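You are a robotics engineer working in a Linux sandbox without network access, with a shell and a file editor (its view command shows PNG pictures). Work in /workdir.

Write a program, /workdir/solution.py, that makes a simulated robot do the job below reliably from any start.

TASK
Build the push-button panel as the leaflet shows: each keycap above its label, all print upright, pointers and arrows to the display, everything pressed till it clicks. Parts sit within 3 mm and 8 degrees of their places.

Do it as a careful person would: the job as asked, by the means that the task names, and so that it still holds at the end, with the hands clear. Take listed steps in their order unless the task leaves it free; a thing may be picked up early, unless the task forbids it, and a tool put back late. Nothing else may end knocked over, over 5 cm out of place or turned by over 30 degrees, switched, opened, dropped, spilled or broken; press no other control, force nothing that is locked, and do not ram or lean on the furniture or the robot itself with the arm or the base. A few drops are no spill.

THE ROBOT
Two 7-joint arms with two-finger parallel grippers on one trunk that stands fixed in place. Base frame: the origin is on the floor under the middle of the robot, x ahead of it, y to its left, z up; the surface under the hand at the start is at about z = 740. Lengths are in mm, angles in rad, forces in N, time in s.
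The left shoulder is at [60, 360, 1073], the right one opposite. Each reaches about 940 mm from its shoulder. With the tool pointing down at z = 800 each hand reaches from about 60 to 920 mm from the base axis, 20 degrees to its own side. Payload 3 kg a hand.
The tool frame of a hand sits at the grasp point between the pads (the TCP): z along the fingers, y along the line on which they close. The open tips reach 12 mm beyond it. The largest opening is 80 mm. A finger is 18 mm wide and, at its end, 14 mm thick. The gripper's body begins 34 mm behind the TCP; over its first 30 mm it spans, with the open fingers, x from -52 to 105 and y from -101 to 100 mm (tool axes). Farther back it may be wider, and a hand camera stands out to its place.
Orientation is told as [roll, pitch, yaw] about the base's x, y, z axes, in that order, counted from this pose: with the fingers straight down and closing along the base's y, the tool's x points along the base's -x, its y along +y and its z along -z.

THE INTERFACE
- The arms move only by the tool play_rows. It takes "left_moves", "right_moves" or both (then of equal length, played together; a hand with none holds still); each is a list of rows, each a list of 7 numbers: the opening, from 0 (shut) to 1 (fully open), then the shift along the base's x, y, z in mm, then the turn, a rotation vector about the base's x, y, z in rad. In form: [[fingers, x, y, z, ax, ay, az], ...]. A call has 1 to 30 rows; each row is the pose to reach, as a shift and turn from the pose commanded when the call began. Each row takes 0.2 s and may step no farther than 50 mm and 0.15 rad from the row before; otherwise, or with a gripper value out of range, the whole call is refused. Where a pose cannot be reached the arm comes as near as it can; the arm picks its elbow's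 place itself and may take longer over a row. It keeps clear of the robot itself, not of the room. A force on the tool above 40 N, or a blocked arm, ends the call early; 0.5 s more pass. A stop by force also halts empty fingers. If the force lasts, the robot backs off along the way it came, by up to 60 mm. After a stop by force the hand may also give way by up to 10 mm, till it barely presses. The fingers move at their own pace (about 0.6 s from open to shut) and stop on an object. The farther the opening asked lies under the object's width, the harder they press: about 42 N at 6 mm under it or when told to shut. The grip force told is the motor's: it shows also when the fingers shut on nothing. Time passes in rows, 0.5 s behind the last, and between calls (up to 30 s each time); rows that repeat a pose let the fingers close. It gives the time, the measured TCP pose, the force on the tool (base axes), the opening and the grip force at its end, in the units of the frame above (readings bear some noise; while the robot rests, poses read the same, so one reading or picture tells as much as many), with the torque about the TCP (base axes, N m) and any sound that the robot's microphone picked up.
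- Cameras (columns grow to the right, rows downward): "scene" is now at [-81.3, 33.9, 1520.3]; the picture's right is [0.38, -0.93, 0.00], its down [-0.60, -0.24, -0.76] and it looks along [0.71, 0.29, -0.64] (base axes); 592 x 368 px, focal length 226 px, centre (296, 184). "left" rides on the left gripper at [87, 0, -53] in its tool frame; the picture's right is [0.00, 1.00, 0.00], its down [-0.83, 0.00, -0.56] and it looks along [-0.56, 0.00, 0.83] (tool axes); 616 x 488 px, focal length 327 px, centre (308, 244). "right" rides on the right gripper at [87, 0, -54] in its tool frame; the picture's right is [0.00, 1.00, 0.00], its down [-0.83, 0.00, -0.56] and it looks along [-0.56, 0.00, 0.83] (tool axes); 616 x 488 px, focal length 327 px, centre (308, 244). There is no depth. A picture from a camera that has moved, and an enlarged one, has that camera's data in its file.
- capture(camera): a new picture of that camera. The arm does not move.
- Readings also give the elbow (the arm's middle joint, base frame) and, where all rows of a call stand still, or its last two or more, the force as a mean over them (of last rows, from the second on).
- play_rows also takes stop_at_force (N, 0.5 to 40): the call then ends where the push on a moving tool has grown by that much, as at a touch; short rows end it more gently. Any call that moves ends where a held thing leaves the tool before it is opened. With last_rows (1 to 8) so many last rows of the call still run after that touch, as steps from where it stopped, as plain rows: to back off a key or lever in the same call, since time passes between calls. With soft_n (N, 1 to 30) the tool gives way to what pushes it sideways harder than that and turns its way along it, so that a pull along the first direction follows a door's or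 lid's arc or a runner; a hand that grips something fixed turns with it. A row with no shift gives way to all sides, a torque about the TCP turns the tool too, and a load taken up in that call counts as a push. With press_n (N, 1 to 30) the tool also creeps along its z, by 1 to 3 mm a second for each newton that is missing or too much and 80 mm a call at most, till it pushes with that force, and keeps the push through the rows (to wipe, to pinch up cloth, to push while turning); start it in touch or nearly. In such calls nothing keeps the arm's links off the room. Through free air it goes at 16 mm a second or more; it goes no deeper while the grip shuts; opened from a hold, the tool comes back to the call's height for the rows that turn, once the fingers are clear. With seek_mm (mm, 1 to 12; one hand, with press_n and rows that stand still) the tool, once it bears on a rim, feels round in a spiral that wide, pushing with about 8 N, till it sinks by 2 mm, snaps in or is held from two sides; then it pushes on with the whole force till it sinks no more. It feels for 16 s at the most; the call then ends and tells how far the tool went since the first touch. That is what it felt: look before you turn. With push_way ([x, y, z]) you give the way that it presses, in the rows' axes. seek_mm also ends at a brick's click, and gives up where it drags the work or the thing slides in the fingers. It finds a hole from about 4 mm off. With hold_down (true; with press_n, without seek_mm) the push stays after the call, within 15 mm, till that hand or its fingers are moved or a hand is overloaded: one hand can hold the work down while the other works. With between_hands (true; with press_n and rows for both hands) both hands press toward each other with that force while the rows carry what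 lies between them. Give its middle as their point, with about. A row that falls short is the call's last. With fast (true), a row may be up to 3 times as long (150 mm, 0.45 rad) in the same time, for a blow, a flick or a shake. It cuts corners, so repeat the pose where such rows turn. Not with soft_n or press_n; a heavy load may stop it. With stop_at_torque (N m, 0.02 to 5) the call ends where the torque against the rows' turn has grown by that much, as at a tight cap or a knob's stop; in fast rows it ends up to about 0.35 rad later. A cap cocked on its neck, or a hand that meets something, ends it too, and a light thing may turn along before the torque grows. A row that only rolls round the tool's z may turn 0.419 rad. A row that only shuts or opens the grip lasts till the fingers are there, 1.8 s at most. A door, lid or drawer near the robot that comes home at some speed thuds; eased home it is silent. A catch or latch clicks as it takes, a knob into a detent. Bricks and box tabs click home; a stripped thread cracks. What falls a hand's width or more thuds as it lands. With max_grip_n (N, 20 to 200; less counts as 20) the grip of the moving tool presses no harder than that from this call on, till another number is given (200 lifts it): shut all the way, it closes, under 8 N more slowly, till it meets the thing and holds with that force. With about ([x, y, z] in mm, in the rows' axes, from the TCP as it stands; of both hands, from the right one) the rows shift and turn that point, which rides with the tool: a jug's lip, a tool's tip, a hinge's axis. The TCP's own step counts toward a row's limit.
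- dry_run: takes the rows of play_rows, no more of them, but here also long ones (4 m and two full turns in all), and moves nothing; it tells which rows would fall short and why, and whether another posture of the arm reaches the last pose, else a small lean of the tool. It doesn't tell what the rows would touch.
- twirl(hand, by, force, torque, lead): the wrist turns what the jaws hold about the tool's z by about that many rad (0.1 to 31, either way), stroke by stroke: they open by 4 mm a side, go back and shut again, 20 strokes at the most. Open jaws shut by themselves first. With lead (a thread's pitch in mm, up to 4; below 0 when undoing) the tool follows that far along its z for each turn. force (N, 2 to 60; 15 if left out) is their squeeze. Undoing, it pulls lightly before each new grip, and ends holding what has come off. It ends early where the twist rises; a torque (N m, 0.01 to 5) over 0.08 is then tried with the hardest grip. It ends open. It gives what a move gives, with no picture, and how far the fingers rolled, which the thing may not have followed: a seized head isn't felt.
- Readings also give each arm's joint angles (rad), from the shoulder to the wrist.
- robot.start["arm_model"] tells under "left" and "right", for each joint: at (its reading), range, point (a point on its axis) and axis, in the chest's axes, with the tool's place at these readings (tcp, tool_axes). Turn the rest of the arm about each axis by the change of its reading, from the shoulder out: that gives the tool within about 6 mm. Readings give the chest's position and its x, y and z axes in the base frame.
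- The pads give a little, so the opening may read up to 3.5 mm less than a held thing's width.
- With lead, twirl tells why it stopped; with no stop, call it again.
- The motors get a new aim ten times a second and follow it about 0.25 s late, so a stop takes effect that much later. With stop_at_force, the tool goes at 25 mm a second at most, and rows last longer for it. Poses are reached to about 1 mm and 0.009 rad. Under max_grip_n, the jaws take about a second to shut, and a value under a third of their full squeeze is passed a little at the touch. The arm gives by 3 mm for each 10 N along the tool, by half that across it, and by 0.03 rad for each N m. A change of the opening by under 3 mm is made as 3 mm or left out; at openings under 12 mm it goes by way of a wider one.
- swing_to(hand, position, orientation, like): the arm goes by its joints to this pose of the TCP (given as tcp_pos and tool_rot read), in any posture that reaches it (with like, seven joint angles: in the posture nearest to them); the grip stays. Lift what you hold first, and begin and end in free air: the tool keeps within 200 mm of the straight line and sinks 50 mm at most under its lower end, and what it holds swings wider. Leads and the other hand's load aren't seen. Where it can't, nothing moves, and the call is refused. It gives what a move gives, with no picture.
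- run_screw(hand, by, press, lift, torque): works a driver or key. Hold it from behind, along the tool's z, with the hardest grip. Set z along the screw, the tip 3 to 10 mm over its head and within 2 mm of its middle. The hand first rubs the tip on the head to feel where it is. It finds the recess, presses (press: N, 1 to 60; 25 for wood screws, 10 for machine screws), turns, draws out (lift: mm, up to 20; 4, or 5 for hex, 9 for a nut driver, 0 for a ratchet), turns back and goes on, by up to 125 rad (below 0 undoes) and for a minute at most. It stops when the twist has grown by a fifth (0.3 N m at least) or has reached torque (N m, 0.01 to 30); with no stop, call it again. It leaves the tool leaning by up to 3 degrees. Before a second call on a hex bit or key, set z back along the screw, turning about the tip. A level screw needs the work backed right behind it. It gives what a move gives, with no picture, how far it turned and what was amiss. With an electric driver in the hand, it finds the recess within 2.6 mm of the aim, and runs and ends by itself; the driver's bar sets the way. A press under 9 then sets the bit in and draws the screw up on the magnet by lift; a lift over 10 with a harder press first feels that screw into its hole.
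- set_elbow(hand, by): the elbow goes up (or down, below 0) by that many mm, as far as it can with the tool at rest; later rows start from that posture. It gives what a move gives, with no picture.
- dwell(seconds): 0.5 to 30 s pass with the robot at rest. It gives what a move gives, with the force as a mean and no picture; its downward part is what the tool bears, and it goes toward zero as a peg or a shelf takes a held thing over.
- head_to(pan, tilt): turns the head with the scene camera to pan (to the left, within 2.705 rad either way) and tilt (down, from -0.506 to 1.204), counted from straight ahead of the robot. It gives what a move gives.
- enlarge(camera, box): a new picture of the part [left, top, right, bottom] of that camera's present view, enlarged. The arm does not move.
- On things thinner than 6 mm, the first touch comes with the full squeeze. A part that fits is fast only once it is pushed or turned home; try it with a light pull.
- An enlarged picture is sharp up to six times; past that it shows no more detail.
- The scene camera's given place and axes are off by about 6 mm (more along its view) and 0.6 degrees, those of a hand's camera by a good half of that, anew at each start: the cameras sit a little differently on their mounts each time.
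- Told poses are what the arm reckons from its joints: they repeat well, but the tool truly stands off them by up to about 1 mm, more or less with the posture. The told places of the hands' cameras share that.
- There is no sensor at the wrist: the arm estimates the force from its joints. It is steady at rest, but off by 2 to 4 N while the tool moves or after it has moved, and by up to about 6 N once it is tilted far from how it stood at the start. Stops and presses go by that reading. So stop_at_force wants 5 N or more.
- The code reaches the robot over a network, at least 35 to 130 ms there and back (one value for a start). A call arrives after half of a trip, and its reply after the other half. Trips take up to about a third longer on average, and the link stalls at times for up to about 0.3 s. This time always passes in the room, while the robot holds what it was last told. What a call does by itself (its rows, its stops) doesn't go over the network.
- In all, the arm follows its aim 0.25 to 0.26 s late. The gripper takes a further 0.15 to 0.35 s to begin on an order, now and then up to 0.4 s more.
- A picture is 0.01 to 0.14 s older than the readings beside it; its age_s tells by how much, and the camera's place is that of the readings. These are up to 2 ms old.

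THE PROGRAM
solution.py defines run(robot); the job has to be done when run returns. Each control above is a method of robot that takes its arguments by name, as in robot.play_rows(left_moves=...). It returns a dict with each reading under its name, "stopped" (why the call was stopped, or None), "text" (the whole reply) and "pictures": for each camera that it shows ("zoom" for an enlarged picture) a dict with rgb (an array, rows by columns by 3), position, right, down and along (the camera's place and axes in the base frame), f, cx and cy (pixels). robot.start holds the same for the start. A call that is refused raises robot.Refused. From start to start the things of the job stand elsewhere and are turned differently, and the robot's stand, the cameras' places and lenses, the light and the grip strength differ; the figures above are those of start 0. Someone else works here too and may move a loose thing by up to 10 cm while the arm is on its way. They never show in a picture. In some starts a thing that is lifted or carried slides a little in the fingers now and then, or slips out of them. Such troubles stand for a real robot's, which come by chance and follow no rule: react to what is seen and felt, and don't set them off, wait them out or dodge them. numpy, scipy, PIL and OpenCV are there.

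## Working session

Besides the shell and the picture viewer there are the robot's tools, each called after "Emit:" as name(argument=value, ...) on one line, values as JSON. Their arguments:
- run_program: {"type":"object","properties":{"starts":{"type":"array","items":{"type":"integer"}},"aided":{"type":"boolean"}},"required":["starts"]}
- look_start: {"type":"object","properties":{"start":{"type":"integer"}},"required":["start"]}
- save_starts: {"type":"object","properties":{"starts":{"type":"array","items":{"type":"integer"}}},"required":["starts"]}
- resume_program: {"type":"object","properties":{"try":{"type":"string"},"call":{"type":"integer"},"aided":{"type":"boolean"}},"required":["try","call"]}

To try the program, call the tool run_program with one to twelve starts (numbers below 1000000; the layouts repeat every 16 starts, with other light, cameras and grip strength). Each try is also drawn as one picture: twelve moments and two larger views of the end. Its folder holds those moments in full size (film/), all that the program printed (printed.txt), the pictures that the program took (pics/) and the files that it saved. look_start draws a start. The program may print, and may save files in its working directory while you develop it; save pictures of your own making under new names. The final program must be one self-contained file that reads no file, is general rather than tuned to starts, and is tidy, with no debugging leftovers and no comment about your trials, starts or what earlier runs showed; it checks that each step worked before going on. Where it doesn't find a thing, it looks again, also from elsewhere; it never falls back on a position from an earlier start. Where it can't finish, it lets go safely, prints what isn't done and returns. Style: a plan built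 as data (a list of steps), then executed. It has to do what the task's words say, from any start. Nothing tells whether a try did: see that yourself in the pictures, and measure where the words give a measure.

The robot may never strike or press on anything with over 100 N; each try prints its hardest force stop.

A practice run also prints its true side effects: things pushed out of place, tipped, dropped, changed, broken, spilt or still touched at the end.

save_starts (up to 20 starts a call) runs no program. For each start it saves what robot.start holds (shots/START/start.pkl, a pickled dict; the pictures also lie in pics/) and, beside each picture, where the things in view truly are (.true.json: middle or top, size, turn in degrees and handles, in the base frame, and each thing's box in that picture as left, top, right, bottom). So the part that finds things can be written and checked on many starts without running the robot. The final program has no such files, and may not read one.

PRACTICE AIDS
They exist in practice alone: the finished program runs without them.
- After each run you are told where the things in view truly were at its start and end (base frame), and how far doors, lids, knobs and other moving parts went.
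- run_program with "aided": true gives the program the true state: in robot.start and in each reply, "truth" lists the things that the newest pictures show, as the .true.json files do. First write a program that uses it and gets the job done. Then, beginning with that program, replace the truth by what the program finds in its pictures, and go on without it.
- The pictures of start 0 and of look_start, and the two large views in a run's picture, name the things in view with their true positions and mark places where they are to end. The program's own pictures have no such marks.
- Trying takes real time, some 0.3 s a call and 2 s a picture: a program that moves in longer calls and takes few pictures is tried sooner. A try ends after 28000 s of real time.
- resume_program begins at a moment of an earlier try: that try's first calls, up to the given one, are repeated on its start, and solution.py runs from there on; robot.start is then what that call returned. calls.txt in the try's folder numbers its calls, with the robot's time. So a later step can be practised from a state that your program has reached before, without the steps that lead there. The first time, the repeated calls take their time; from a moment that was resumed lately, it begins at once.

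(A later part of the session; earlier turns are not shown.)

```bash
cd /workdir/dev/src; cat d_vision.py e_arm.py
```

```text
# ---------------------------------------------------------------- finding shapes in pictures

class View:
    """A picture and the pose of its camera, whose axes are the picture's right, down and along."""

    def __init__(self, picture, pose):
        self.pose, self.eye, self.f = pose, pose[:3, 3], picture["f"]
        self.centre = np.array([picture["cx"], picture["cy"]]) - 0.5
        self.rgb = cv2.GaussianBlur(np.float32(picture["rgb"]), (0, 0), 0.7)
        self.masks = []

    def local(self, points):
        return (points - self.eye) @ self.pose[:3, :3]

    def pixels(self, points):
        local = self.local(points)
        return local[..., :2] / np.maximum(local[..., 2:], 1e-3) * self.f + self.centre

    def scale(self, point):
        """Pixels per mm at a point."""
        return self.f / max(self.local(point)[2], 1.0)

    def shows(self, points, border=2):
        pixels = self.pixels(points)
        inside = ((pixels > border) & (pixels < np.array(self.rgb.shape[1::-1]) - 1 - border)).all(-1)
        columns, rows = np.moveaxis(np.where(inside[..., None], np.rint(pixels), 0).astype(int), -1, 0)
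        for mask, behind in self.masks:
            inside &= ~((mask[rows, columns] > 0) & behind(points))
        return inside

    def hide(self, bodies, behind=lambda points: True):
        """Leaves out what lies behind these convex bodies, each given by its corners."""
        mask = np.zeros(self.rgb.shape[:2], np.uint8)
        for corners in bodies:
            if (self.local(corners)[:, 2] > 1).all():
                cv2.fillConvexPoly(mask, cv2.convexHull(np.int32(self.pixels(corners))), 1)
        self.masks.append((cv2.dilate(mask, np.ones((3, 3))), behind))

    def colours(self, pixels, blur=0.0):
        image = cv2.GaussianBlur(self.rgb, (0, 0), blur) if blur > 0.5 else self.rgb
        return cv2.remap(image, np.float32(pixels), None, cv2.INTER_LINEAR, borderMode=cv2.BORDER_REPLICATE)

    def onto(self, points, z):
        """Where the rays through points meet the level z."""
        return self.eye + (points - self.eye) * ((z - self.eye[2]) / (points[..., 2:] - self.eye[2]))


def edge_field(image, seen=True):
    """Edge directions as complex numbers of doubled angle: of length 1 on a clear edge, 0 on a plain surface."""
    gradient = (cv2.Sobel(image, cv2.CV_32F, 0, 1) + 1j * cv2.Sobel(image, cv2.CV_32F, 1, 0)) / 8
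    tensor = (gradient ** 2).sum(2)
    strength = np.abs(tensor)
    floor = 4 * np.median(strength) + 4
    ridge = np.sqrt(cv2.dilate(np.float32(strength), np.ones((3, 3))) * strength)
    tensor = tensor / (ridge + floor) * seen
    return cv2.GaussianBlur(np.float32(np.dstack([tensor.real, tensor.imag])), (0, 0), 0.6) @ np.complex64([1, 1j])


def slide(view, shape, poses, reach, cell=None, printed=False):
    """Slides each pose level by up to reach, to where most edges lie on the picture's; gives (score, pose) pairs."""
    centre = apply(poses[0], shape.middle)
    cell = cell or max(shape.radius / 22, 0.8 / view.scale(centre))
    span = int(reach / cell) + 1
    models = []
    for pose in poses:
        points, ways = shape.outline(apply(inv(pose), view.eye), printed)[:2]
        points, ahead = (view.onto(apply(pose, p), centre[2]) - centre for p in (points, points + 0.1 * ways))
        ways = unit(ahead - points)
        models.append((np.rint(points[:, :2] / cell).astype(int), np.complex64(-(ways[:, 0] - 1j * ways[:, 1]) ** 2)))
    half = max(np.abs(cells).max() for cells, _ in models) + span + 1
    steps = np.arange(-half, half + 1) * cell
    plane = centre + grid(steps, steps, [0])[:, :, 0]
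    edges = edge_field(view.colours(view.pixels(plane), 0.4 * cell * view.scale(centre)), view.shows(plane))
    windows = np.lib.stride_tricks.sliding_window_view(edges, (2 * span + 1, 2 * span + 1))
    found = []
    for pose, (cells, normals) in zip(poses, models):
        scores = np.einsum("k,kij->ij", normals, windows[tuple((cells + half - span).T)]).real / len(cells)
        best = np.array(np.unravel_index(scores.argmax(), scores.shape))
        found.append((scores.max(), moved(pose, [*(best - span) * cell, 0])))
    return found


def search(view, shape, poses, reach, cell=None, printed=False, count=1):
    """The best few of the slid poses."""
    return sorted(slide(view, shape, poses, reach, cell, printed), key=lambda item: -item[0])[:count]


def match_edges(view, points, ways, sided, reach):
    """For each edge point: its normal in the picture, the pixels along it to the nearest clear edge, and if any."""
    pixels = view.pixels(points)
    along = unit(view.pixels(points + 0.1 * ways) - pixels)
    normals = along[:, ::-1] * (1, -1)
    scale = view.scale(points.mean(0))
    limit, gap = max(reach * scale, 1.5), max(0.75, 0.09 * scale)
    offsets = np.arange(-int(2 * limit / gap) - 3, int(2 * limit / gap) + 4) * gap / 2
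    line = pixels[:, None] + normals[:, None] * offsets[:, None]
    profile = sum(view.colours(line + k * gap * along[:, None]) for k in (-1.5, 0, 1.5)) / 3
    change = profile[:, 4:] - profile[:, :-4]
    slope = norm(change, axis=2) * (~sided[:, None] | (change.sum(2) > 0))
    before, here, after, offsets = slope[:, :-2], slope[:, 1:-1], slope[:, 2:], offsets[3:-3]
    peaks = np.where((here >= before) & (here > after), here, 0)
    best = (np.sqrt(peaks) * np.exp(-0.5 * (offsets / limit) ** 2)).argmax(1)
    before, here, after, peak = (a[np.arange(len(best)), best] for a in (before, here, after, peaks))
    exact = offsets[best] + gap / 4 * (after - before) / np.maximum(2 * here - before - after, 1e-6)
    return normals, exact, peak > 4.5


LEVEL = (9, 9, 1e-3, 1e-5, 1e-5, 1)
UPRIGHT = (9, 9, 2, 1e-5, 1e-5, 1)
LOOSE = (3, 3, 3, 0.05, 0.05, 0.1)
FREE = (9, 9, 9, 1, 1, 1)


def refine(views, shape, pose, slack=LEVEL, reaches=(1.5, 0.8, 0.4, 0.3)):
    """Fits a pose to the edges in the views. slack tells how far it may shift along and turn about the axes.

    Gives the pose and the share of its edges that the pictures bear out.
    """
    start, share = pose, 0.0
    basis = np.diag(slack)
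    for reach in reaches:
        rows, gaps, weights, total = [], [], [], 0.0
        for view in views:
            points, ways, trust, sided = shape.outline(apply(inv(pose), view.eye))
            points, ways = apply(pose, points), ways @ pose[:3, :3].T
            seen = view.shows(points)
            total += trust[seen].sum()
            if seen.sum() < 8:
                continue
            points, ways, trust = points[seen], ways[seen], trust[seen]
            normals, offsets, clear = match_edges(view, points, ways, sided[seen], reach)
            local = view.local(points)
            pull = np.c_[normals, -(normals * local[:, :2]).sum(1) / local[:, 2]] @ view.pose[:3, :3].T
            rows.append(np.c_[pull, np.cross(points - pose[:3, 3], pull)])
            gaps.append(offsets * local[:, 2] / view.f)
            weights.append(trust * clear)
        if not rows:
            return pose, 0.0
        rows, gaps, weights = np.concatenate(rows) @ basis, np.concatenate(gaps), np.concatenate(weights)
        grain = max(0.1, 0.3 / views[0].scale(pose[:3, 3]))
        so_far, step = np.linalg.solve(basis, np.concatenate(between(start, pose))), np.zeros(6)
        for width in np.geomspace(reach, max(grain, reach / 4), 5):
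            firm = weights / (1 + ((gaps - rows @ step) / width) ** 2) ** 2 / 0.5 ** 2
            step = np.linalg.solve(rows.T * firm @ rows + np.eye(6), rows.T * firm @ gaps - so_far)
        pose = moved(pose, *np.split(basis @ step, 2))
        share = weights[np.abs(gaps - rows @ step) < 2.5 * grain].sum() / total
    return pose, share


def print_match(view, shape, poses):
    """How well the picture shows the shape's print in each pose, from -1 to 1."""
    points = np.array([apply(pose, shape.face) for pose in poses])
    return shape.pattern(np.log(view.colours(view.pixels(points)).sum(2) + 30)) @ shape.shade


def print_misfit(view, shape, pose):
    """By how much the edges of the print miss the picture's, apart from a slight stretch and the spread of the ink."""
    points, ways = apply(pose, shape.marks), shape.mark_ways @ pose[:3, :3].T
    normals, offsets, _ = match_edges(view, points, ways, np.ones(len(points), bool), 0.4)
    x, y = shape.marks[:, :2].T[..., None]
    excuses = np.c_[normals, normals * x, normals * y, normals ** 2, normals.prod(1)]
    rest = offsets - excuses @ np.linalg.lstsq(excuses, offsets, rcond=None)[0]
    return np.minimum(np.abs(rest) / view.scale(points[0]), 0.25).mean()


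# ---------------------------------------------------------------- the arms
# A hand's pose has its origin at the TCP, y along the closing line and z up the fingers; its camera is on the -x side.

TIP = 12.0          # how far the fingertips reach beyond the TCP
WRIST = (207, 88)   # the wrist's place behind the TCP and beside the tool's axis
STRETCH = 713.0     # the farthest that the wrist goes from the shoulder
TWIST = 2.72        # how far the last joint turns from its middle


class Mishap(Exception):
    """Something did not go as meant; the step is tried again from what can be seen."""


def finger_corners(opening, sign):
    """The corners of a finger's tip and of its knuckle."""
    tip = grid((-9, 9), (0, 14), (-TIP, 9)).reshape(-1, 3)
    knuckle = np.r_[grid((-10, 10), (5, 15), (9,)), grid((-12, 12), (11, 28), (27,)), grid((-12, 12), (11, 28), (36,))]
    return [(corners + (0, opening / 2, 0)) * (1, sign, 1) for corners in (tip, knuckle.reshape(-1, 3))]


def camera_pose(picture):
    pose = frame(picture["position"])
    pose[:3, :3] = Rotation.from_matrix(np.c_[picture["right"], picture["down"], picture["along"]]).as_matrix()
    return pose


class Arm:
    """One arm. Its poses are in the world: the base frame, set right so that both arms agree on the panel."""

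    def __init__(self, robot, side):
        self.robot, self.side, self.hand = robot, side, 1 if side == "left" else -1
        model = robot.start["arm_model"][side]
        self.shoulder = np.add(robot.start["chest position"], model["point"][0])
        self.twist_middle = np.mean(model["range"][6]) * np.sign(model["axis"][6][2])
        self.to_world = np.eye(4)
        self.load = self.hold = None    # the part in the fingers, and its pose in the hand's frame
        self.arrived, self.clicked = True, False
        self.offset = np.zeros(3)       # from the TCP's reading to its place by the camera's reading, which is finer
        self.sag = np.zeros(3)          # from the TCP's aim to that place
        self.read(robot.start)
        self.aim, self.opening = self.pose, 80.0
        self.told_mounts = [inv(self.reading) @ camera_pose(robot.start["pictures"][side])]
        self.set_camera(np.eye(4))
        self.lens = {key: robot.start["pictures"][side][key] for key in ("f", "cx", "cy")}
        self.picture_size = np.array(robot.start["pictures"][side]["rgb"].shape[1::-1])

    def read(self, reply):
        roll, pitch, yaw = reply[self.side + "_tool_rot"]
        self.reading = frame(reply[self.side + "_tcp_pos"], yaw, pitch, roll)
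        self.set_pose(self.to_world @ moved(self.reading, self.offset))
        self.force = np.array(reply[self.side + "_force"])
        self.width = reply[self.side + "_gripper_width"]
        self.joints = reply[self.side + "_joint angles"]
        self.clicked |= "snap" in reply["text"]

    @property
    def holding(self):
        return self.width > self.opening + 3

    @property
    def wound(self):
        """Whether the upper arm has rolled so far that a shoulder joint may come to its end."""
        return abs(self.joints[2]) > 1.2

    def set_pose(self, pose):
        self.pose = pose
        if self.load:
            self.load.pose = pose @ self.hold

    def set_camera(self, error):
        """error leads from the camera's told pose to its true one."""
        first = self.told_mounts[0]
        self.error = error
        self.mount = moved(first, *np.mean([between(first, told) for told in self.told_mounts], 0)) @ error

    def set_world(self, to_world):
        self.to_world, self.pose, self.aim = to_world, to_world @ self.pose, to_world @ self.aim

    def bearing(self, pose):
        return np.arctan2(*(pose[:2, 3] - self.shoulder[:2])[::-1])

    def twist(self, pose):
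        """How far the last joint stands from the middle of its range."""
        x, y, _ = apply(inv(pose), self.shoulder)
        return wrap(np.arctan2(y, -x) - self.twist_middle)

    def stretch(self, pose):
        """How far the wrist is from the shoulder at the least."""
        axis = apply(inv(pose), self.shoulder) - (0, 0, WRIST[0])
        return np.hypot(axis[2], norm(axis[:2]) - WRIST[1])

    def reaches(self, pose):
        return self.stretch(pose) < STRETCH and abs(self.twist(pose)) < TWIST

    def drawn_in(self, pose, margin=10):
        """The pose, moved level toward the shoulder till the arm reaches it."""
        while self.stretch(pose) > STRETCH - margin:
            pose = moved(pose, 5 * unit((self.shoulder - pose[:3, 3]) * (1, 1, 0)))
        return pose

    def line(self, start, end, step=45.0):
        """Poses from start to end, turning the way that the wrist allows."""
        ends = []
        for pose in (start, end):
            roll, pitch, yaw = Rotation.from_matrix(pose[:3, :3]).as_euler("xyz")
            wound = self.bearing(pose) + self.twist_middle + self.twist(pose)
            ends.append(np.r_[pose[:3, 3], wound + wrap(yaw - wound), pitch, roll])
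        change = ends[1] - ends[0]
        count = int(max(norm(change[:3]) / step, (abs(change[3]) + norm(change[4:])) / 0.14)) + 1
        return [frame(row[:3], *row[3:]) for row in np.linspace(*ends, count + 1)[1:]]

    def rows(self, poses):
        to_base = inv(self.to_world)
        rows = [[self.opening / 80, *np.concatenate(between(to_base @ self.aim, to_base @ pose))] for pose in poses]
        return {self.side + "_moves": [[float(number) for number in row] for row in rows]}

    def play(self, poses, give=6.0, **options):
        """Goes through the poses; ends early where the robot stops, or stays more than give short of them."""
        for first in range(0, len(poses), 20):
            batch = poses[first:first + 20]
            reply = self.robot.play_rows(**self.rows(batch), **options)
            self.read(reply)
            shift, turn = between(self.pose, batch[-1])
            self.arrived = not reply["stopped"] and norm(shift) < give and norm(turn) < give / 80
            self.aim = batch[-1] if self.arrived else self.to_world @ self.reading
            if self.load and not self.holding:
                raise Mishap(f"the {self.load.name} has slipped out")
            if not self.arrived:
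                break
        return reply

    def unwind(self, position):
        """Swings the hand to a position, fingers down, and the arm into the posture that it had at the start."""
        with suppress(self.robot.Refused):
            self.read(self.robot.swing_to(hand=self.side, position=list(position), orientation=[0, 0, 0],
                                          like=self.robot.start[self.side + "_joint angles"]))
        self.aim = self.to_world @ self.reading

    def move(self, goal, step=45.0, **options):
        """Goes straight to goal, allowing for the standing error that the last pictures showed."""
        self.play(self.line(self.aim, moved(goal, -self.sag), step), **options)

    def lower(self, goal, step=2.0):
        """Goes gently down to goal, or till the hand meets something."""
        self.move(goal, step, give=8, stop_at_force=6)

    def feel_in(self):
        """Feels round with a light push till the held part sinks."""
        self.play([self.aim] * 2, give=0, press_n=7, seek_mm=3)

    def ease(self):
        """Takes the push off the hand."""
        self.play([self.to_world @ self.reading], give=30)

    def rise(self, height):
        self.play(self.line(self.aim, self.drawn_in(moved(self.aim, height * UP), 0), 25), give=8)

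    def push(self, force):
        """Pushes down harder bit by bit, yielding sideways, till it clicks or the push has that force; then eases."""
        inward = unit((self.shoulder - self.pose[:3, 3]) * (1, 1, 0))
        for _ in range(12):
            missing = force - self.force[2]
            if self.clicked or missing < 1.5:
                break
            depth = min(3.0, 0.4 * missing)
            self.play([moved(self.aim, 0.1 * self.force * (1, 1, 0) + depth * (0.15 * inward - UP))], give=30)
            if not self.arrived:
                break
        self.ease()

    def open(self, width):
        self.opening = np.clip(width, 0, 80)
        self.play([self.aim], give=8)

    def look(self, point=None, radius=None):
        """A picture from the hand's camera; enlarged to radius round point, if that is given."""
        if point is None:
            picture = self.robot.capture(camera=self.side)["pictures"][self.side]
        else:
            local = apply(inv(self.pose @ self.mount), point)
            middle = local[:2] / local[2] * self.lens["f"] + (self.lens["cx"], self.lens["cy"])
            half = self.picture_size * np.clip(radius * self.lens["f"] / local[2] / self.picture_size[1], 1 / 12, 0.5)
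            middle = np.clip(middle, half, self.picture_size - half)
            box = [int(round(edge)) for edge in (*(middle - half), *(middle + half))]
            picture = self.robot.enlarge(camera=self.side, box=box)["pictures"]["zoom"]
        self.told_mounts.append(inv(self.reading) @ camera_pose(picture))
        view = View(picture, self.to_world @ camera_pose(picture) @ self.error)
        self.set_pose(view.pose @ inv(self.mount))
        self.offset = between(self.reading, inv(self.to_world) @ self.pose)[0]
        self.sag = (self.sag + between(self.aim, self.pose)[0]) / 2
        fingers = [apply(self.pose, corners) for sign in (1, -1) for corners in finger_corners(self.width - 1, sign)]
        view.hide(fingers, lambda points, to_hand=inv(self.pose): apply(to_hand, points)[..., 0] > -10)
        return view

    def viewpoint(self, point, distance, yaw=0.0, pitch=0.0, slant=0.4):
        """The hand's pose from which its camera sees point at that distance, slant off the fingers' line."""
        ray = np.array([np.sin(slant), 0, -np.cos(slant)])
        return frame(point, yaw, pitch) @ frame(-self.mount[:3, 3] - distance * ray)
```

```bash
cd /workdir/dev/src; cat f_find.py
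```

```text
# ---------------------------------------------------------------- finding the panel and the parts

BARE_PANEL, LEAFLET_FOOT = bare_panel(), leaflet_foot()
FAMILIES = [list(CAP_PRINTS), ["blue ring", "orange ring"], ["display"], ["bezel"], ["knob"], ["spring"], ["OPEN"]]
TWINS = {"6": "9", "9": "6", "0": "0"}  # what a digit nearly looks like upside down


@dataclass(eq=False)
class Part:
    name: str
    pose: np.ndarray
    seated: bool = False
    sightings: int = 0
    pressed: bool = False

    @property
    def shape(self):
        return SHAPES[self.name]

    @property
    def middle(self):
        return apply(self.pose, self.shape.middle)

    @property
    def foot(self):
        """The point under its middle at the level of its lowest corner."""
        return np.array([*self.middle[:2], self.corners()[:, 2].min()])

    @property
    def tilt(self):
        return np.arccos(np.clip(self.pose[2, 2], -1, 1))

    def corners(self, margin=0.0):
        """Points whose hull holds the part."""
        half, height = self.shape.size[:2] / 2 + margin, self.shape.size[2]
        loop = oblong(*half, self.shape.corner + margin)
        return apply(self.pose, np.concatenate([np.c_[loop, np.full(len(loop), z)] for z in (0, height + margin)]))


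def find_panel(view, near, reach, turn, rise):
    """The panel's pose within reach, turn and rise of a guess, and how much of it the picture bears out."""
    cell = 3.0 if reach > 60 else 2.0
    poses = [moved(near, UP * z, UP * yaw) for z in np.linspace(-rise, rise, 1 + 2 * int(rise / 4))
             for yaw in np.linspace(-turn, turn, 1 + 2 * int(turn / 0.02))]
    fits = [refine([view], BARE_PANEL, pose, (9, 9, 9, 0.02, 0.02, 1), reaches=(3, 2, 2, 1, 1))
            for _, pose in search(view, BARE_PANEL, poses, reach, cell, count=3)]
    return max(fits, key=lambda fit: fit[1])


def read_labels(view, panel):
    """Reads the label under each key stem; gives each word's stem, or None if the picture doesn't tell."""
    scores = np.zeros((len(CAP_PRINTS), len(KEY_STEMS)))
    for k, text in enumerate(CAP_PRINTS):
        label = Shape((9, 26, 0), 0, np.zeros((0, 11)), ink=word(text, *LABELS[text]), dark=True, face=(4.5, 13))
        for j, (x, y) in enumerate(KEY_STEMS):
            shifts = grid(np.arange(-1, 1.1, 0.5), np.arange(-1, 1.1, 0.5), [0]).reshape(-1, 3)
            scores[k, j] = print_match(view, label, [panel @ frame(at) for at in shifts + (x - LABEL_BELOW_STEM, y, 0)]).max()
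    words, stems = linear_sum_assignment(-scores)
    if scores[words, stems].min() < 0.6:
        return None
    return {text: KEY_STEMS[j] for text, j in zip(CAP_PRINTS, stems)}


def fit_camera(sightings, panel):
    """The camera's error and the panel's pose that best explain (camera's told pose, panel as it saw it) pairs."""
    corners = grid((-60, 45), (-100, 100), [0]).reshape(-1, 3)
    doubt = np.array([5, 5, 5, 0.01, 0.01, 0.01, 20, 20, 0.5, 0.03])

    def unpack(x):
        x = x * doubt
        return moved(np.eye(4), x[:3], x[3:6]), frame(panel[:3, 3] + x[6:9], heading(panel) + x[9])

    def errors(x):
        error, trial_panel = unpack(x)
        result = [x]
        for told, seen in sightings:
            expected, observed = apply(inv(told @ error) @ trial_panel, corners), apply(seen, corners)
            result.append((expected[:, :2] / expected[:, 2:] * observed[:, 2:] - observed[:, :2]).ravel() / 0.3)
        return np.concatenate(result)

    fit = least_squares(errors, np.zeros(10), loss="soft_l1", f_scale=2)
    return *unpack(fit.x), 0.3 * np.sqrt(np.mean(fit.fun[10:] ** 2))


def find_leaflet(view, near):
    """The pose of a standing leaflet's foot near a guess, and how much of it the picture bears out."""
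    poses = [near @ frame((0, y, 0), yaw) for y in (0, -80, 80) for yaw in np.arange(-0.12, 0.12, 0.008)]
    fits = [refine([view], LEAFLET_FOOT, pose, reaches=(4, 3, 2, 1, 1))
            for _, pose in search(view, LEAFLET_FOOT, poses, 45, 2.0, count=8)]
    return max(fits, key=lambda fit: fit[1])


def sureness(view, shape, pose, share):
    """Above 0 where the picture bears out both the edges and the print of a fitted shape."""
    if not shape.ink:
        return share - 0.6
    return min(print_match(view, shape, [pose])[0] - 0.65, share - 0.5)


def locate(view, shape, guess, others):
    """The shape's pose near a guess or else near one of the other poses; None if the picture shows it nowhere."""
    fits = [refine([view], shape, guess, LOOSE)]
    if fits[0][1] < 0.88 or sureness(view, shape, *fits[0]) < 0:
        fits[0] = fits[0][0], fits[0][1] + 0.04
        fits += [refine([view], shape, rough, LOOSE) for _, rough in search(view, shape, others, 6, None, True, 5)]
    fits = [fit for fit in fits if sureness(view, shape, *fit) > 0]
    return max(fits, key=lambda fit: fit[1])[0] if fits else None


def identify(view, near, reach, families=FAMILIES):
    """The part that stands within reach of a point, or None."""
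    found = []
    for names in families:
        shape = SHAPES[names[0]]
        yaws = np.arange(0, 2 * pi / shape.folds, 0.5 if shape.folds == 1 else 0.09)
        scored = search(view, shape, [frame(near, yaw) for yaw in yaws], reach, count=5)
        score, rough = scored[0]
        if score < 0.2:
            continue
        guesses = [(score, names[0], pose) for score, pose in scored]
        if shape is RING:
            red, _, blue = np.median(view.colours(view.pixels(apply(rough, shape.face))[None])[0], axis=0)
            names = ["blue ring" if blue > red else "orange ring"]
        if shape.ink:
            turns = [rough @ frame(yaw=2 * pi * k / shape.folds) for k in range(shape.folds)]
            guesses = [(match, name, pose) for name in names
                       for match, pose in zip(print_match(view, SHAPES[name], turns), turns)]
        for _, name, pose in sorted(guesses, key=lambda guess: -guess[0])[:2 if shape.ink and len(names) == 1 else 5]:
            pose, share = refine([view], SHAPES[name], pose)
            sure = sureness(view, SHAPES[name], pose, share)
            found.append((sure + (sure > 0 and bool(shape.ink)), name, pose))
    sure, name, pose = max(found, key=lambda item: item[0], default=(0, None, None))
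    if sure <= 0:
        return None
    if name in TWINS:
        readings = [Part(name, pose), Part(TWINS[name], pose @ frame(yaw=pi))]
        return min(readings, key=lambda part: print_misfit(view, part.shape, refine([view], part.shape, part.pose)[0]))
    return Part(name, pose)


def find_fallen(views, shape, near, reach):
    """The pose of a shape that lies anyhow near a point, by its body alone, and how much of it the views bear out."""
    body = Shape(shape.size, shape.corner, shape.edges)
    turns = grid(np.arange(20) * pi / 20, np.arange(-6, 7) * pi / 12, np.arange(12) * pi / 12).reshape(-1, 3)
    poses = [frame(near, *turn) @ frame(-body.middle) for turn in turns]
    sightings = zip(*(slide(view, body, poses, reach, max(0.8, body.radius / 12)) for view in views))
    fits = []
    for sighting in sorted(sightings, key=lambda sighting: -sum(score for score, _ in sighting))[:40]:
        middles = np.array([apply(pose, body.middle) for _, pose in sighting])
        across = np.array([np.eye(3) - np.outer(ray, ray) for ray in unit(middles - [view.eye for view in views])])
        crossing = np.linalg.solve(across.sum(0), np.einsum("kij,kj->i", across, middles))
        pose = moved(sighting[0][1], crossing - middles[0])
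        fits.append(refine(views, body, pose, FREE, (3, 2, 1.5, 1, 0.6, 0.4)))
    return max(fits, key=lambda fit: fit[1])


def right_way_up(views, shape, pose):
    """The pose or the same turned over: the one whose print the views show, or else hide."""
    sides = [pose, pose @ frame(2 * shape.middle, roll=pi)]
    if not shape.ink:
        return max(sides, key=lambda side: side[2, 2])
    for view, side in itertools.product(views, sides):
        if shape.facing(apply(inv(side), view.eye)) > 0.25:
            turns = [side @ frame(yaw=2 * pi * k / shape.folds) for k in range(shape.folds)]
            for k in np.argsort(-print_match(view, shape, turns))[:2]:
                if print_match(view, shape, [refine([view], shape, turns[k], LOOSE)[0]])[0] > 0.55:
                    return turns[k]
    return min(sides, key=lambda side: max(shape.facing(apply(inv(side), view.eye)) for view in views))


CELL = 1.5
MAP_X, MAP_Y = np.arange(-380, 330, CELL), np.arange(-640, 640, CELL)


def new_spots(before, now, surface, area, radius):
    """The three points in an area of the map round which a view differs most from an earlier one, taken alike."""
    old, new = (np.log(view.colours(view.pixels(surface)) + 20) for view in (before, now))
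    new -= np.median((new - old)[now.shows(surface)], axis=0)
    near = np.ones((3, 3))
    change = np.maximum(new - cv2.dilate(old, near), cv2.erode(old, near) - new).max(2).clip(0, 0.4)
    contrast = cv2.morphologyEx(new, cv2.MORPH_GRADIENT, np.ones((5, 5))).max(2)
    weight = cv2.GaussianBlur(np.minimum(change, contrast) * area, (0, 0), 0.7 * radius / CELL)
    for _ in range(3):
        row, column = np.unravel_index(weight.argmax(), weight.shape)
        if weight[row, column] > 0:
            yield surface[row, column]
        cv2.circle(weight, (int(column), int(row)), int(1.5 * radius / CELL), 0, -1)


def rough_patches(view, plane):
    """Which cells of a level plane the view shows well, and which of them show an edge rather than plain table."""
    slope = np.hypot(*(norm(cv2.Sobel(view.rgb, cv2.CV_32F, *way), axis=2) for way in ((1, 0), (0, 1)))) / 8
    seen = view.shows(plane) & (unit(view.eye - plane)[..., 2] > 0.64)
    slope = cv2.remap(slope, np.float32(view.pixels(plane)), None, cv2.INTER_LINEAR)
    rough = np.uint8((slope > 3.2 * np.percentile(slope[seen], 40) + 2) & seen) if seen.any() else np.uint8(seen)
    lines = cv2.morphologyEx(cv2.dilate(rough, np.ones((3, 3))), cv2.MORPH_OPEN, np.ones((91, 1)))
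    return seen, cv2.morphologyEx(np.uint8(rough > lines), cv2.MORPH_CLOSE, np.ones((7, 7)))
```

```bash
cd /workdir/dev/src; cat g_bench.py
```

```text
# ---------------------------------------------------------------- the bench and the ways to move on it

CLUTTER_HEIGHT = 25.0   # taken for whatever lies on the table and is not a part
RELEASES = (6, 4, 2.4)  # by how much the fingers may open to leave a part on the panel


def filled(low, high, step):
    """Points that fill a box."""
    return grid(*(np.linspace(a, b, 2 + int((b - a) / step)) for a, b in zip(low, high))).reshape(-1, 3)


def finger_points(opening):
    """Points on the undersides of both fingers."""
    finger = np.r_[filled((-9, 0, -TIP), (9, 14, -TIP), 4), filled((-9.5, 0, 0), (9.5, 14, 9), 10),
                   filled((-11, 21, 18), (11, 21, 18), 5), filled((-12, 28, 27), (12, 28, 27), 5)]
    finger = np.unique(finger, axis=0) + (0, opening / 2, 0)
    return np.r_[finger, finger * (1, -1, 1)]


def body_points(arm):
    """Points on the gripper's body, its camera and the wrist."""
    shell = [trace(oblong(*half), z, 10)[0] for half, z in
             [((14, 92), 34), ((20, 103), 46), ((32, 103), 100), ((48, 95, 48), 120), ((50, 50, 50), 200)]]
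    sensor = filled((29, -18, 43), (53, 18, 88), 12)
    camera = apply(arm.mount, filled((-16, -16, -32), (16, 16, 3), 16))
    return np.concatenate([*shell, sensor, camera])


class Bench:
    """What is known of the work place: the panel, the leaflets, the parts and what else lies on the table."""

    def __init__(self, panel):
        self.panel, self.parts = panel, []
        self.leaflets, self.leaflet_shares = {}, {}
        self.balks = []     # the hand's poses in which the fingers failed to take a part
        self.plane = apply(panel, grid(MAP_X, MAP_Y, [5 - PLATE_HEIGHT])[:, :, 0])
        self.clutter = np.zeros(self.plane.shape[:2], np.uint8)
        self.clutter_gap = np.full(self.clutter.shape, 1e3)
        self.table = panel[2, 3] - PLATE_HEIGHT

    def note_leaflets(self, view):
        """Keeps the best fit so far of each leaflet whose side is in the view."""
        for place in LEAFLET_PLACES:
            near = self.panel @ frame((*place, -PLATE_HEIGHT))
            sides = apply(near, grid([0, 30], [-LEAFLET_WIDTH / 2, LEAFLET_WIDTH / 2], [0]))
            if view.shows(sides, 40).all(0).any() and abs(near[0, 3] - view.eye[0]) < 300:
                pose, share = find_leaflet(view, near)
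                if share > self.leaflet_shares.get(place, 0.5):
                    self.leaflets[place], self.leaflet_shares[place] = pose, share

    def fixed_bodies(self):
        """The panel and the leaflets, as the corners of convex bodies."""
        slabs = [apply(self.panel, grid((-a - 3, a + 3), (-b - 3, b + 3), (-PLATE_HEIGHT, top + 1)).reshape(-1, 3))
                 for _, _, a, b, top in SLABS + [(0, 0, 62, 104, 8)]]
        depth, height = LEAFLET_LENGTH * np.sin(LEAFLET_LEAN), LEAFLET_LENGTH * np.cos(LEAFLET_LEAN)
        wedge = [(x, sign * (LEAFLET_WIDTH / 2 + 8), z) for x, z in [(-4, 0), (depth - 4, height), (depth + 40, 0)]
                 for sign in (1, -1)]
        return slabs + [apply(leaflet, wedge) for leaflet in self.leaflets.values()]

    def cells(self, points):
        """The rows and columns of the table's map at which the points lie."""
        cells = np.rint((apply(inv(self.panel), points)[..., :2] - (MAP_X[0], MAP_Y[0])) / CELL).astype(np.int32)
        return np.clip(cells, 0, np.int32(self.clutter.shape) - 1)

    def forget_missing(self, seen, rough):
        """Forgets the loose parts in whose places a picture shows plain table."""
        for part in self.parts[:]:
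            under = tuple(self.cells(apply(part.pose, filled(-part.shape.size / 2, part.shape.size / 2, 4))).T)
            if not part.seated and seen[under].all() and rough[under].mean() < 0.1:
                self.parts.remove(part)

    def note_clutter(self, seen, rough):
        """Notes what a picture shows on the table besides the parts and their shadows."""
        self.clutter[seen] = cv2.morphologyEx(rough, cv2.MORPH_OPEN, np.ones((4, 4)))[seen]
        self.clear_round_parts()

    def clear_round_parts(self):
        for part in self.parts:
            cv2.fillConvexPoly(self.clutter, cv2.convexHull(self.cells(part.corners(13.0))[:, ::-1].copy()), 0)
        self.clutter_gap = cv2.distanceTransform(1 - self.clutter, cv2.DIST_L2, 3).clip(0, 99) * CELL

    def stands(self, part):
        """Whether the part stands upright on the table."""
        return part.tilt < 0.08 and part.pose[2, 3] < self.table + 3.5

    def lacks(self, name):
        """Whether fewer parts of that look are known than the panel takes."""
        alike = sum(part.name in (name, TWINS.get(name)) for part in self.parts)
        return alike < (2 if name in ("knob", "6", "9") else 1)

    def boxes(self, without):
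        """What stands on the table, as rows of x, y, yaw, half x, half y, corner radius and top."""
        rows = [(*apply(self.panel, (x, y, 0))[:2], heading(self.panel), a, b, 0, self.panel[2, 3] + top)
                for x, y, a, b, top in SLABS + FITTINGS]
        for part in self.parts:
            if part is not without:
                rows.append((*part.middle[:2], heading(part.pose), *part.shape.size[:2] / 2, part.shape.corner,
                             part.corners()[:, 2].max()))
        return np.array(rows)

    def clearance(self, points, boxes):
        """The least room that the points have sideways; a millimetre or two over a thing counts as room too."""
        def room(side, over):
            return np.maximum(side, 5 * over - 2).min(initial=99)

        gaps = [room(-99, points[:, 2] - self.table)]
        for leaflet in self.leaflets.values():
            x, y, z = apply(inv(leaflet), points).T
            front = (z - LEAFLET_RAISE) * np.sin(LEAFLET_LEAN) - x * np.cos(LEAFLET_LEAN)
            gaps.append(np.maximum(front, np.abs(y) - LEAFLET_WIDTH / 2 - 1).min())
        low = points[points[:, 2] < boxes[:, 6].max() + 5]
        if len(low):
            beside = self.clutter_gap[tuple(self.cells(low).T)]
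            gaps.append(max(0.7, room(beside, low[:, 2] - self.table - CLUTTER_HEIGHT)))
            span = norm(boxes[:, 3:5], axis=1)[:, None] + 30
            boxes = boxes[((boxes[:, :2] > low[:, :2].min(0) - span) & (boxes[:, :2] < low[:, :2].max(0) + span)).all(1)]
            local = ((low[:, None, :2] - boxes[:, :2]) @ (1, 1j)) * np.exp(-1j * boxes[:, 2])
            out = np.abs([local.real, local.imag]) - (boxes[:, 3:5] - boxes[:, 5:6]).T[:, None]
            side = np.hypot(*np.maximum(out, 0)) + np.minimum(out.max(0), 0) - boxes[:, 5]
            gaps.append(room(side, low[:, None, 2] - boxes[:, 6]))
        return min(gaps)

    def route(self, arm, goal):
        """Poses that take the hand up, over and down to the goal, clear of everything; None if there are none."""
        points = np.r_[finger_points(max(arm.width, arm.opening)), body_points(arm)]
        if arm.load:
            points = np.r_[points, apply(inv(arm.pose), arm.load.corners(1.0))]
        boxes = self.boxes(arm.load)
        for level, back in sorted(itertools.product((32, 45, 60, 80, 120), (0, 50, 100, 170)), key=sum):
            tops = [moved(end, UP * max(0, self.table + level - apply(end, points)[:, 2].min())) for end in (arm.aim, goal)]
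            drawn = [moved(top, (-np.clip(top[0, 3] - 420, 0, back), 0, 0)) for top in tops]
            corners = [tops[0], *drawn, tops[1]]
            checks = [pose for a, b in zip(corners, corners[1:]) for pose in arm.line(a, b, 15)]
            if all(arm.stretch(pose) < STRETCH + 3 for pose in checks) and all(
                    self.clearance(apply(pose, points) - 4 * UP, boxes) > min(6, 1 + 0.1 * self.detour(pose, tops))
                    for pose in checks):
                poses = []
                for a, b in zip([arm.aim] + corners, corners + [goal]):
                    if not np.allclose(a, b):
                        poses += poses[-1:] + arm.line(a, b)
                return poses or [goal]
        return None

    @staticmethod
    def detour(pose, ends):
        """How far the hand has moved from the nearer of the ends."""
        return min(norm(shift) + 100 * norm(turn) for shift, turn in (between(end, pose) for end in ends))


@dataclass
class Transfer:
    """One way to take a part somewhere: grip is the hand's pose in the part's frame, goal the part's new pose."""
    arm: Arm
    grip: np.ndarray
    width: float
    play: float
    cost: float
    goal: np.ndarray = None
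    release: float = 0.0
    final: bool = False


SQUARE, LEANING, AWKWARD, FALLEN = range(4)
PITCHES = (0, 0.15, -0.15, 0.3, -0.3, 0.45, -0.45, 0.6, 0.75, 0.9)


def grips(part, style):
    """Ways to hold a standing part, as (hand's pose in its frame, width between the fingers, cost).

    An awkward grip lets the closing fingers turn the part or draw it sideways.
    """
    shape = part.shape
    count = 72 if style == AWKWARD else 24 if shape.round else 4
    pitches = PITCHES[:5] if style == SQUARE else PITCHES
    for yaw, pitch in itertools.product(np.arange(count) * 2 * pi / count, pitches):
        width = 2 * ((shape.size[:2] / 2 - shape.corner) @ np.abs([np.sin(yaw), np.cos(yaw)]) + shape.corner)
        height = 1.6 + TIP * np.cos(pitch) + 9 * abs(np.sin(pitch))
        cost = 12 * abs(pitch) - 2 * pitch + (0 if shape.round else 9 * abs(np.sin(2 * yaw)) ** 0.5)
        if width > 75:
            continue
        for share in (0, 0.5, -0.5, 1, -1) if style == AWKWARD and width < 50 else (0,):
            side = share * (36 - width / 2)
            span = width + 2 * abs(side)
            yield frame((0, 0, height), yaw, pitch) @ frame((0, side, 0)), span, cost + span / 25 + abs(side) / 6


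def fallen_grips(part):
    """Ways to hold a part that lies anyhow, given like those of a standing one."""
    for yaw in np.arange(48) * pi / 24:
        line = frame(yaw=yaw)[:3, 1]
        x, y, z = np.abs(line @ part.pose[:3, :3])
        askew = np.arccos(min(1, max(z, np.hypot(x, y) if part.shape.round else max(x, y))))
        width = np.ptp(part.corners() @ line)
        for pitch, depth in itertools.product(PITCHES, (6, 3, 0, -2.5)) if askew < 0.65 and width < 76 else ():
            hand = frame(part.middle, yaw, pitch) @ frame((0, 0, TIP - depth))
            yield inv(part.pose) @ hand, width, 15 * askew + 3 * abs(pitch) + 3 * 0.7 ** depth + width / 25


def hand_fit(bench, arm, hand, width, plays, boxes, least=0.5):
    """The best (cost, extra opening) with which the hand can stand at a pose round a part; None if it cannot."""
    if not arm.reaches(hand) or not arm.reaches(moved(hand, 40 * UP)):
        return None
    body = bench.clearance(apply(hand, np.r_[body_points(arm), finger_points(width)]), boxes)
    options = []
    for play in plays if body > least else ():
        play = min(play, 80 - width)
        room = min(body, bench.clearance(apply(hand, finger_points(width + play)), boxes))
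        if room > least:
            options.append((8 / np.clip(room + 1, 0.5, 6) + 8 / play + max(0, arm.stretch(hand) - STRETCH + 15) / 6, play))
    return min(options, default=None)


def pickups(bench, arms, part, style):
    """The ways to pick a part up where it lies, the best first."""
    boxes, found, limit = bench.boxes(part), [], np.inf
    ways = sorted(fallen_grips(part) if style == FALLEN else grips(part, style), key=lambda way: way[2])
    plays = (12, 8, 5, 3) if style == FALLEN else (12, 8, 5)
    for (grip, width, cost), arm in itertools.product(ways, arms):
        hand = part.pose @ grip
        cost += 4 * sum(norm(balk[:3, 3] - hand[:3, 3]) < 15 and abs(balk[:3, 1] @ hand[:3, 1]) > 0.95
                        for balk in bench.balks)
        fit = cost < limit and hand_fit(bench, arm, hand, width, plays, boxes)
        if fit:
            found.append(Transfer(arm, grip, width, fit[1], cost + fit[0]))
            limit = min(limit, cost + fit[0] + (3 if style == AWKWARD else 20))
    return sorted(found, key=lambda transfer: transfer.cost)


def best_transfer(bench, part, options, goals, plays):
    """The cheapest of the pickups that can also leave the part at one of the goals."""
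    boxes, best = bench.boxes(part), None
    for option in options:
        if best and option.cost + 2 > best.cost:
            break
        for goal in goals:
            fit = hand_fit(bench, option.arm, goal @ option.grip, option.width, plays, boxes)
            if fit:
                turn = abs(option.arm.twist(goal @ option.grip) - option.arm.twist(part.pose @ option.grip))
                cost = option.cost + fit[0] + 0.2 * turn
                if not best or cost < best.cost:
                    best = replace(option, cost=cost, goal=goal, release=fit[1])
    return best


def free_spots(bench, part):
    """Places on the table in front of the panel where the part can be laid down, the roomiest first."""
    boxes = bench.boxes(part)
    spots = [apply(bench.panel, (x, y, -PLATE_HEIGHT)) for x in range(-150, -290, -25) for y in range(-200, 260, 25)]
    ring = np.concatenate([trace(oblong(r, r, r), 2, 8)[0] for r in (10, 25, 40)])

    def merit(spot):
        return min(bench.clearance(spot + ring, boxes), 15) - 0.03 * norm(spot[:2] - (520, 0))

    return sorted(spots, key=lambda spot: -merit(spot))[:6]


def plan_righting(bench, arms, part):
    """How to take a fallen part to a free spot and leave it there as nearly upright as can be; or None."""
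    spot, choices = free_spots(bench, part)[0], []
    for option, pitch in itertools.product(pickups(bench, arms, part, FALLEN), PITCHES):
        turned = replace(part, pose=frame(pitch=pitch) @ inv(option.grip))
        choices.append((option.cost + 3 * abs(pitch) + 20 * max(0.2, turned.tilt), option, turned))
    for _, option, turned in sorted(choices, key=lambda choice: choice[0]):
        goals = [frame(spot + 2.5 * UP, k * pi / 4) @ moved(turned.pose, -turned.foot) for k in range(8)]
        if relay := best_transfer(bench, part, [option], goals, (10,)):
            return relay
    return None


def plan_transfer(bench, arms, part, seats):
    """How to take the part to one of its seats, or else to a spot from where that can be done; or None."""
    if not bench.stands(part):
        return plan_righting(bench, arms, part)
    direct = best_transfer(bench, part, pickups(bench, arms, part, SQUARE), seats, RELEASES)
    if direct and direct.cost < 17:
        return replace(direct, final=True)
    options = pickups(bench, arms, part, LEANING)
    if not options or options[0].cost > 13:
        options = pickups(bench, arms, part, AWKWARD)
    for spot in free_spots(bench, part) if options else ():
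        goals = [frame(spot, k * pi / 4) for k in range(8)]
        while relay := best_transfer(bench, part, options, goals, (10,)):
            here, part.pose = part.pose, relay.goal
            onward = best_transfer(bench, part, pickups(bench, arms, part, SQUARE), seats, RELEASES)
            part.pose = here
            if onward:
                better = not direct or max(onward.cost, relay.cost) < direct.cost - 3
                return relay if better else replace(direct, final=True)
            goals = [goal for goal in goals if goal is not relay.goal]
    return direct and replace(direct, final=True)
```

```bash
cd /workdir/dev/src; cat h_job.py
```

```text
# ---------------------------------------------------------------- the job

@dataclass(frozen=True)
class Step:
    """Fit the named part at a place of the panel. Its underside passes the height mouth and ends at depth."""
    part: str
    place: tuple
    mouth: float
    depth: float
    clicks: bool = True
    turns: int = 1

    def seats(self, panel):
        """The poses in which the part is rightly fitted."""
        return [panel @ frame((*self.place, self.depth), 2 * pi * k / self.turns) for k in range(self.turns)]


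def make_plan(stems):
    """The leaflet's steps in their order; stems tells which key stem bears which label."""
    return [
        Step("display", HEADER, 5, 0),
        Step("bezel", HEADER, 11.5, 0, turns=2),
        Step("blue ring", DIALS["TIME"], 8, 0, clicks=False),
        Step("orange ring", DIALS["POWER"], 8, 0, clicks=False),
        Step("knob", DIALS["TIME"], 17, 8.5),
        Step("knob", DIALS["POWER"], 17, 8.5),
        Step("spring", PEG, 7, 0, clicks=False, turns=24),
        Step("OPEN", PEG, 12.5, 0.4),
        *(Step(text, stems[text], 8, 3.2) for text in "1 2 3 4 5 6 7 8 9 STOP 0 START".split()),
    ]


def misplacement(part, seat, pose):
    """How far a part's pose is beside its seat, with 8 degrees counted as 3 mm, and how far above it."""
    shift, turn = between(seat, pose)
    askew = norm(turn[:2]) if part.name == "spring" else norm(turn)
    return max(norm(shift[:2]), 21.5 * askew), shift[2]


# Views of the panel that fix a camera's mount: the hand's yaw toward the other arm, its pitch, the distance.
MOUNT_VIEWS = [(0, 0.1, 220), (1.55, 0, 150), (-1.2, 0, 150), (0, -0.3, 170), (0, 0, 150), (3, 0, 150), (3, 0.55, 160),
               (1.55, 0.5, 160)]
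LABEL_GROUPS = [(-27, 61), (24, -61), (-46, -61)]
SURVEY_SPOTS = [(-60, 90), (-60, 370), (-340, 370), (-340, 90), (-190, 70)]


class Job:
    def __init__(self, robot):
        self.robot = robot
        self.arms = [Arm(robot, side) for side in ("left", "right")]
        self.bench = self.stems = self.labelled = None
        self.fitted = {}    # the part that each finished step has fitted
        self.lost = None    # the part that was last lost, as it was then
        self.overviews = [] # for each picture of the first survey: the arm, the hand's pose, the view
        self.busy = None    # the arm that was last at work

    # ---- getting about

    def travel(self, arm, goal):
        """Takes a hand to the goal, with the other one out of its way."""
        for other in self.arms:
            if other is not arm or arm.wound and not arm.load:
                self.park(other)
        self.busy = arm
        self.follow(arm, goal)

    def follow(self, arm, goal):
        poses = self.bench.route(arm, goal)
        if poses is None:
            raise Mishap("no clear way")
        reply = arm.play(poses)
        if not arm.arrived:
            raise Mishap(reply["stopped"] or "the arm fell short")

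    def park(self, arm):
        """Takes a hand aside, high over the table."""
        home = (600.0, arm.hand * 540.0, float(self.bench.table + 200))
        if norm(arm.pose[:3, 3] - home) > 20:
            try:
                self.follow(arm, frame(home))
            except Mishap:
                arm.rise(max(0, home[2] - arm.pose[2, 3]))
                arm.unwind(home)
        if arm.wound:
            arm.unwind(home)
        if norm(arm.pose[:3, 3] - home) > 20:
            raise Mishap(f"the {arm.side} arm is stuck")

    # ---- getting to know the bench

    def locate_panel(self):
        """A first pose of the panel, from the pictures at the start or else from a look round with the head."""
        pictures = list(self.robot.start["pictures"].values())
        for pan in (0.0, 0.4, -0.4, None):
            fits = [find_panel(View(picture, camera_pose(picture)), frame((680, 0, 760)), 240, 0.13, 0)
                    for picture in pictures]
            pose, share = max(fits, key=lambda fit: fit[1])
            if share > 0.55:
                return frame((*pose[:2, 3], 760), heading(pose))
            if pan is not None:
                self.robot.head_to(pan=pan, tilt=0.8)
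                pictures = [self.robot.capture(camera="scene")["pictures"]["scene"]]
        raise Mishap("the panel was not found")

    def sight_labels(self, arm, guess, rough):
        """The panel's exact pose as this camera sees it now, or None."""
        panel, share = find_panel(arm.look(), guess, *((45, 0.045, 16) if rough else (16, 0, 8)))
        if share < 0.4:
            return None
        views = [arm.look(apply(panel, (*group, 0)), 42) for group in LABEL_GROUPS]
        if self.stems is None:
            keypad = arm.look(apply(panel, (-11, -61, 0)), 70)
            self.stems = read_labels(keypad, refine([keypad], BARE_PANEL, panel)[0])
            if self.stems is None:
                return None
            labels = {text: (x - LABEL_BELOW_STEM, y) for text, (x, y) in self.stems.items()}
            labels.update({text: (x - LABEL_BELOW_DIAL, y) for text, (x, y) in DIALS.items()})
            self.labelled = labelled_panel(labels)
        panel, share = refine(views, self.labelled, panel, FREE, reaches=(1.5, 1, 0.6, 0.4, 0.3, 0.3))
        return panel if share > 0.55 else None

    def calibrate(self, arm):
        """Finds where the hand's camera truly sits; gives the panel's pose by this arm's readings."""
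        panel, sightings = self.bench.panel, []
        for yaw, pitch, distance in MOUNT_VIEWS:
            point = apply(panel, (-15, 15 * arm.hand - 10, 0))
            goal = arm.drawn_in(arm.viewpoint(point, distance, -arm.hand * yaw, pitch, 0.5))
            try:
                self.travel(arm, goal)
            except Mishap:
                continue
            seen = self.sight_labels(arm, panel, len(sightings) < 2)
            if seen is not None:
                camera = arm.pose @ arm.mount
                sightings.append((camera @ inv(arm.error), inv(camera) @ seen))
                error, panel, scatter = fit_camera(sightings, self.bench.panel)
                arm.set_camera(error)
        if len(sightings) < 4 or scatter > 1.5:
            raise Mishap(f"the {arm.side} camera could not be set by the panel")
        return panel

    def scan(self, arm):
        """Takes a picture from where the hand is and notes the parts and other things that it shows on the table."""
        bench, view = self.bench, arm.look()
        if len(self.overviews) < 2 * len(SURVEY_SPOTS):
            self.overviews.append((arm, arm.aim, view))
        bench.note_leaflets(view)
        view.hide(bench.fixed_bodies())
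        seen, rough = rough_patches(view, bench.plane)
        for outline in cv2.findContours(rough, cv2.RETR_EXTERNAL, cv2.CHAIN_APPROX_SIMPLE)[0]:
            cv2.fillPoly(rough, [outline], 1)
        bench.forget_missing(seen, rough)
        tried = np.zeros_like(rough)
        tried[:, (MAP_Y < -500) | (MAP_Y > 570)] = 1
        while True:
            view.masks = []
            view.hide([part.corners(3.0) for part in bench.parts])
            rough = cv2.morphologyEx(rough & view.shows(bench.plane), cv2.MORPH_OPEN, np.ones((3, 3)))
            outlines = cv2.findContours(rough & (1 - tried), cv2.RETR_EXTERNAL, cv2.CHAIN_APPROX_NONE)[0]
            outlines = [outline for outline in outlines if cv2.contourArea(outline) * CELL ** 2 > 25]
            if not outlines:
                break
            cells = outlines[0][:, 0]
            cells = cells[norm(cells - cells[0], axis=1) * CELL < 95]
            (column, row), radius = cv2.minEnclosingCircle(cells)
            near, radius = bench.plane[int(row), int(column)], radius * CELL
            close = arm.look(near, max(radius + 14, 30))
            close.hide([part.corners(1.0) for part in bench.parts])
            part = identify(close, near - 5 * UP, max(10, radius * 0.8))
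            if part and all(norm(part.middle - other.middle) > 10 for other in bench.parts):
                bench.parts.append(part)
            else:
                cv2.circle(tried, (int(column), int(row)), int(radius / CELL) + 2, 1, -1)
        bench.note_clutter(seen, rough)

    def scan_from(self, arm, eye):
        self.travel(arm, arm.drawn_in(frame(eye - arm.mount[:3, 3])))
        self.scan(arm)

    def scan_round(self, point):
        arm = min(self.arms, key=lambda arm: norm(arm.shoulder - point))
        self.scan_from(arm, np.array([max(point[0] - 140, 280), point[1], self.bench.table + 260]))

    def survey(self, arm):
        for x, y in SURVEY_SPOTS:
            self.scan_from(arm, apply(self.bench.panel, (x, y * arm.hand, 280)))

    def look_round(self, arm, point, radius):
        """Close views of a point from up to three sides, without the known parts."""
        views = []
        for yaw in (0, 1.3, -1.3, 2.5, -2.5):
            with suppress(Mishap):
                self.travel(arm, arm.drawn_in(arm.viewpoint(point, 180, -arm.hand * yaw, 0, 0.55)))
                views.append(self.close_view(arm, point, radius))
            if len(views) == 3:
                break
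        return views

    def search_fallen(self, lost):
        """Looks for a part that lies anyhow, where things have changed round the place at which it was lost."""
        bench, shape = self.bench, lost.shape
        arm, hand, before = min(self.overviews, key=lambda item: norm(item[2].eye + (130, 0, 0) - lost.middle))
        arm.opening = 80.0
        self.travel(arm, hand)
        now = arm.look()
        now.hide([part.corners(1.5) for part in bench.parts])
        over_panel = (np.abs(grid(MAP_X, MAP_Y)) < (88, 132)).all(2, keepdims=True)
        surface = bench.plane + (4 + PLATE_HEIGHT * over_panel) * UP
        area = now.shows(surface) & (norm(surface - lost.middle, axis=2) < 160)
        for spot in new_spots(before, now, surface, area, shape.radius):
            views = self.look_round(arm, spot, shape.radius + 22)
            pose, share = find_fallen(views, shape, spot, 18) if len(views) > 1 else (None, 0)
            if share > 0.55:
                bench.parts.append(Part(lost.name, right_way_up(views, shape, pose)))
                bench.clear_round_parts()
                return

    def prepare(self):
        self.bench = Bench(self.locate_panel())
        left, right = self.arms
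        self.bench = Bench(self.calibrate(left))
        self.survey(left)
        right.set_world(self.bench.panel @ inv(self.calibrate(right)))
        self.survey(right)
```

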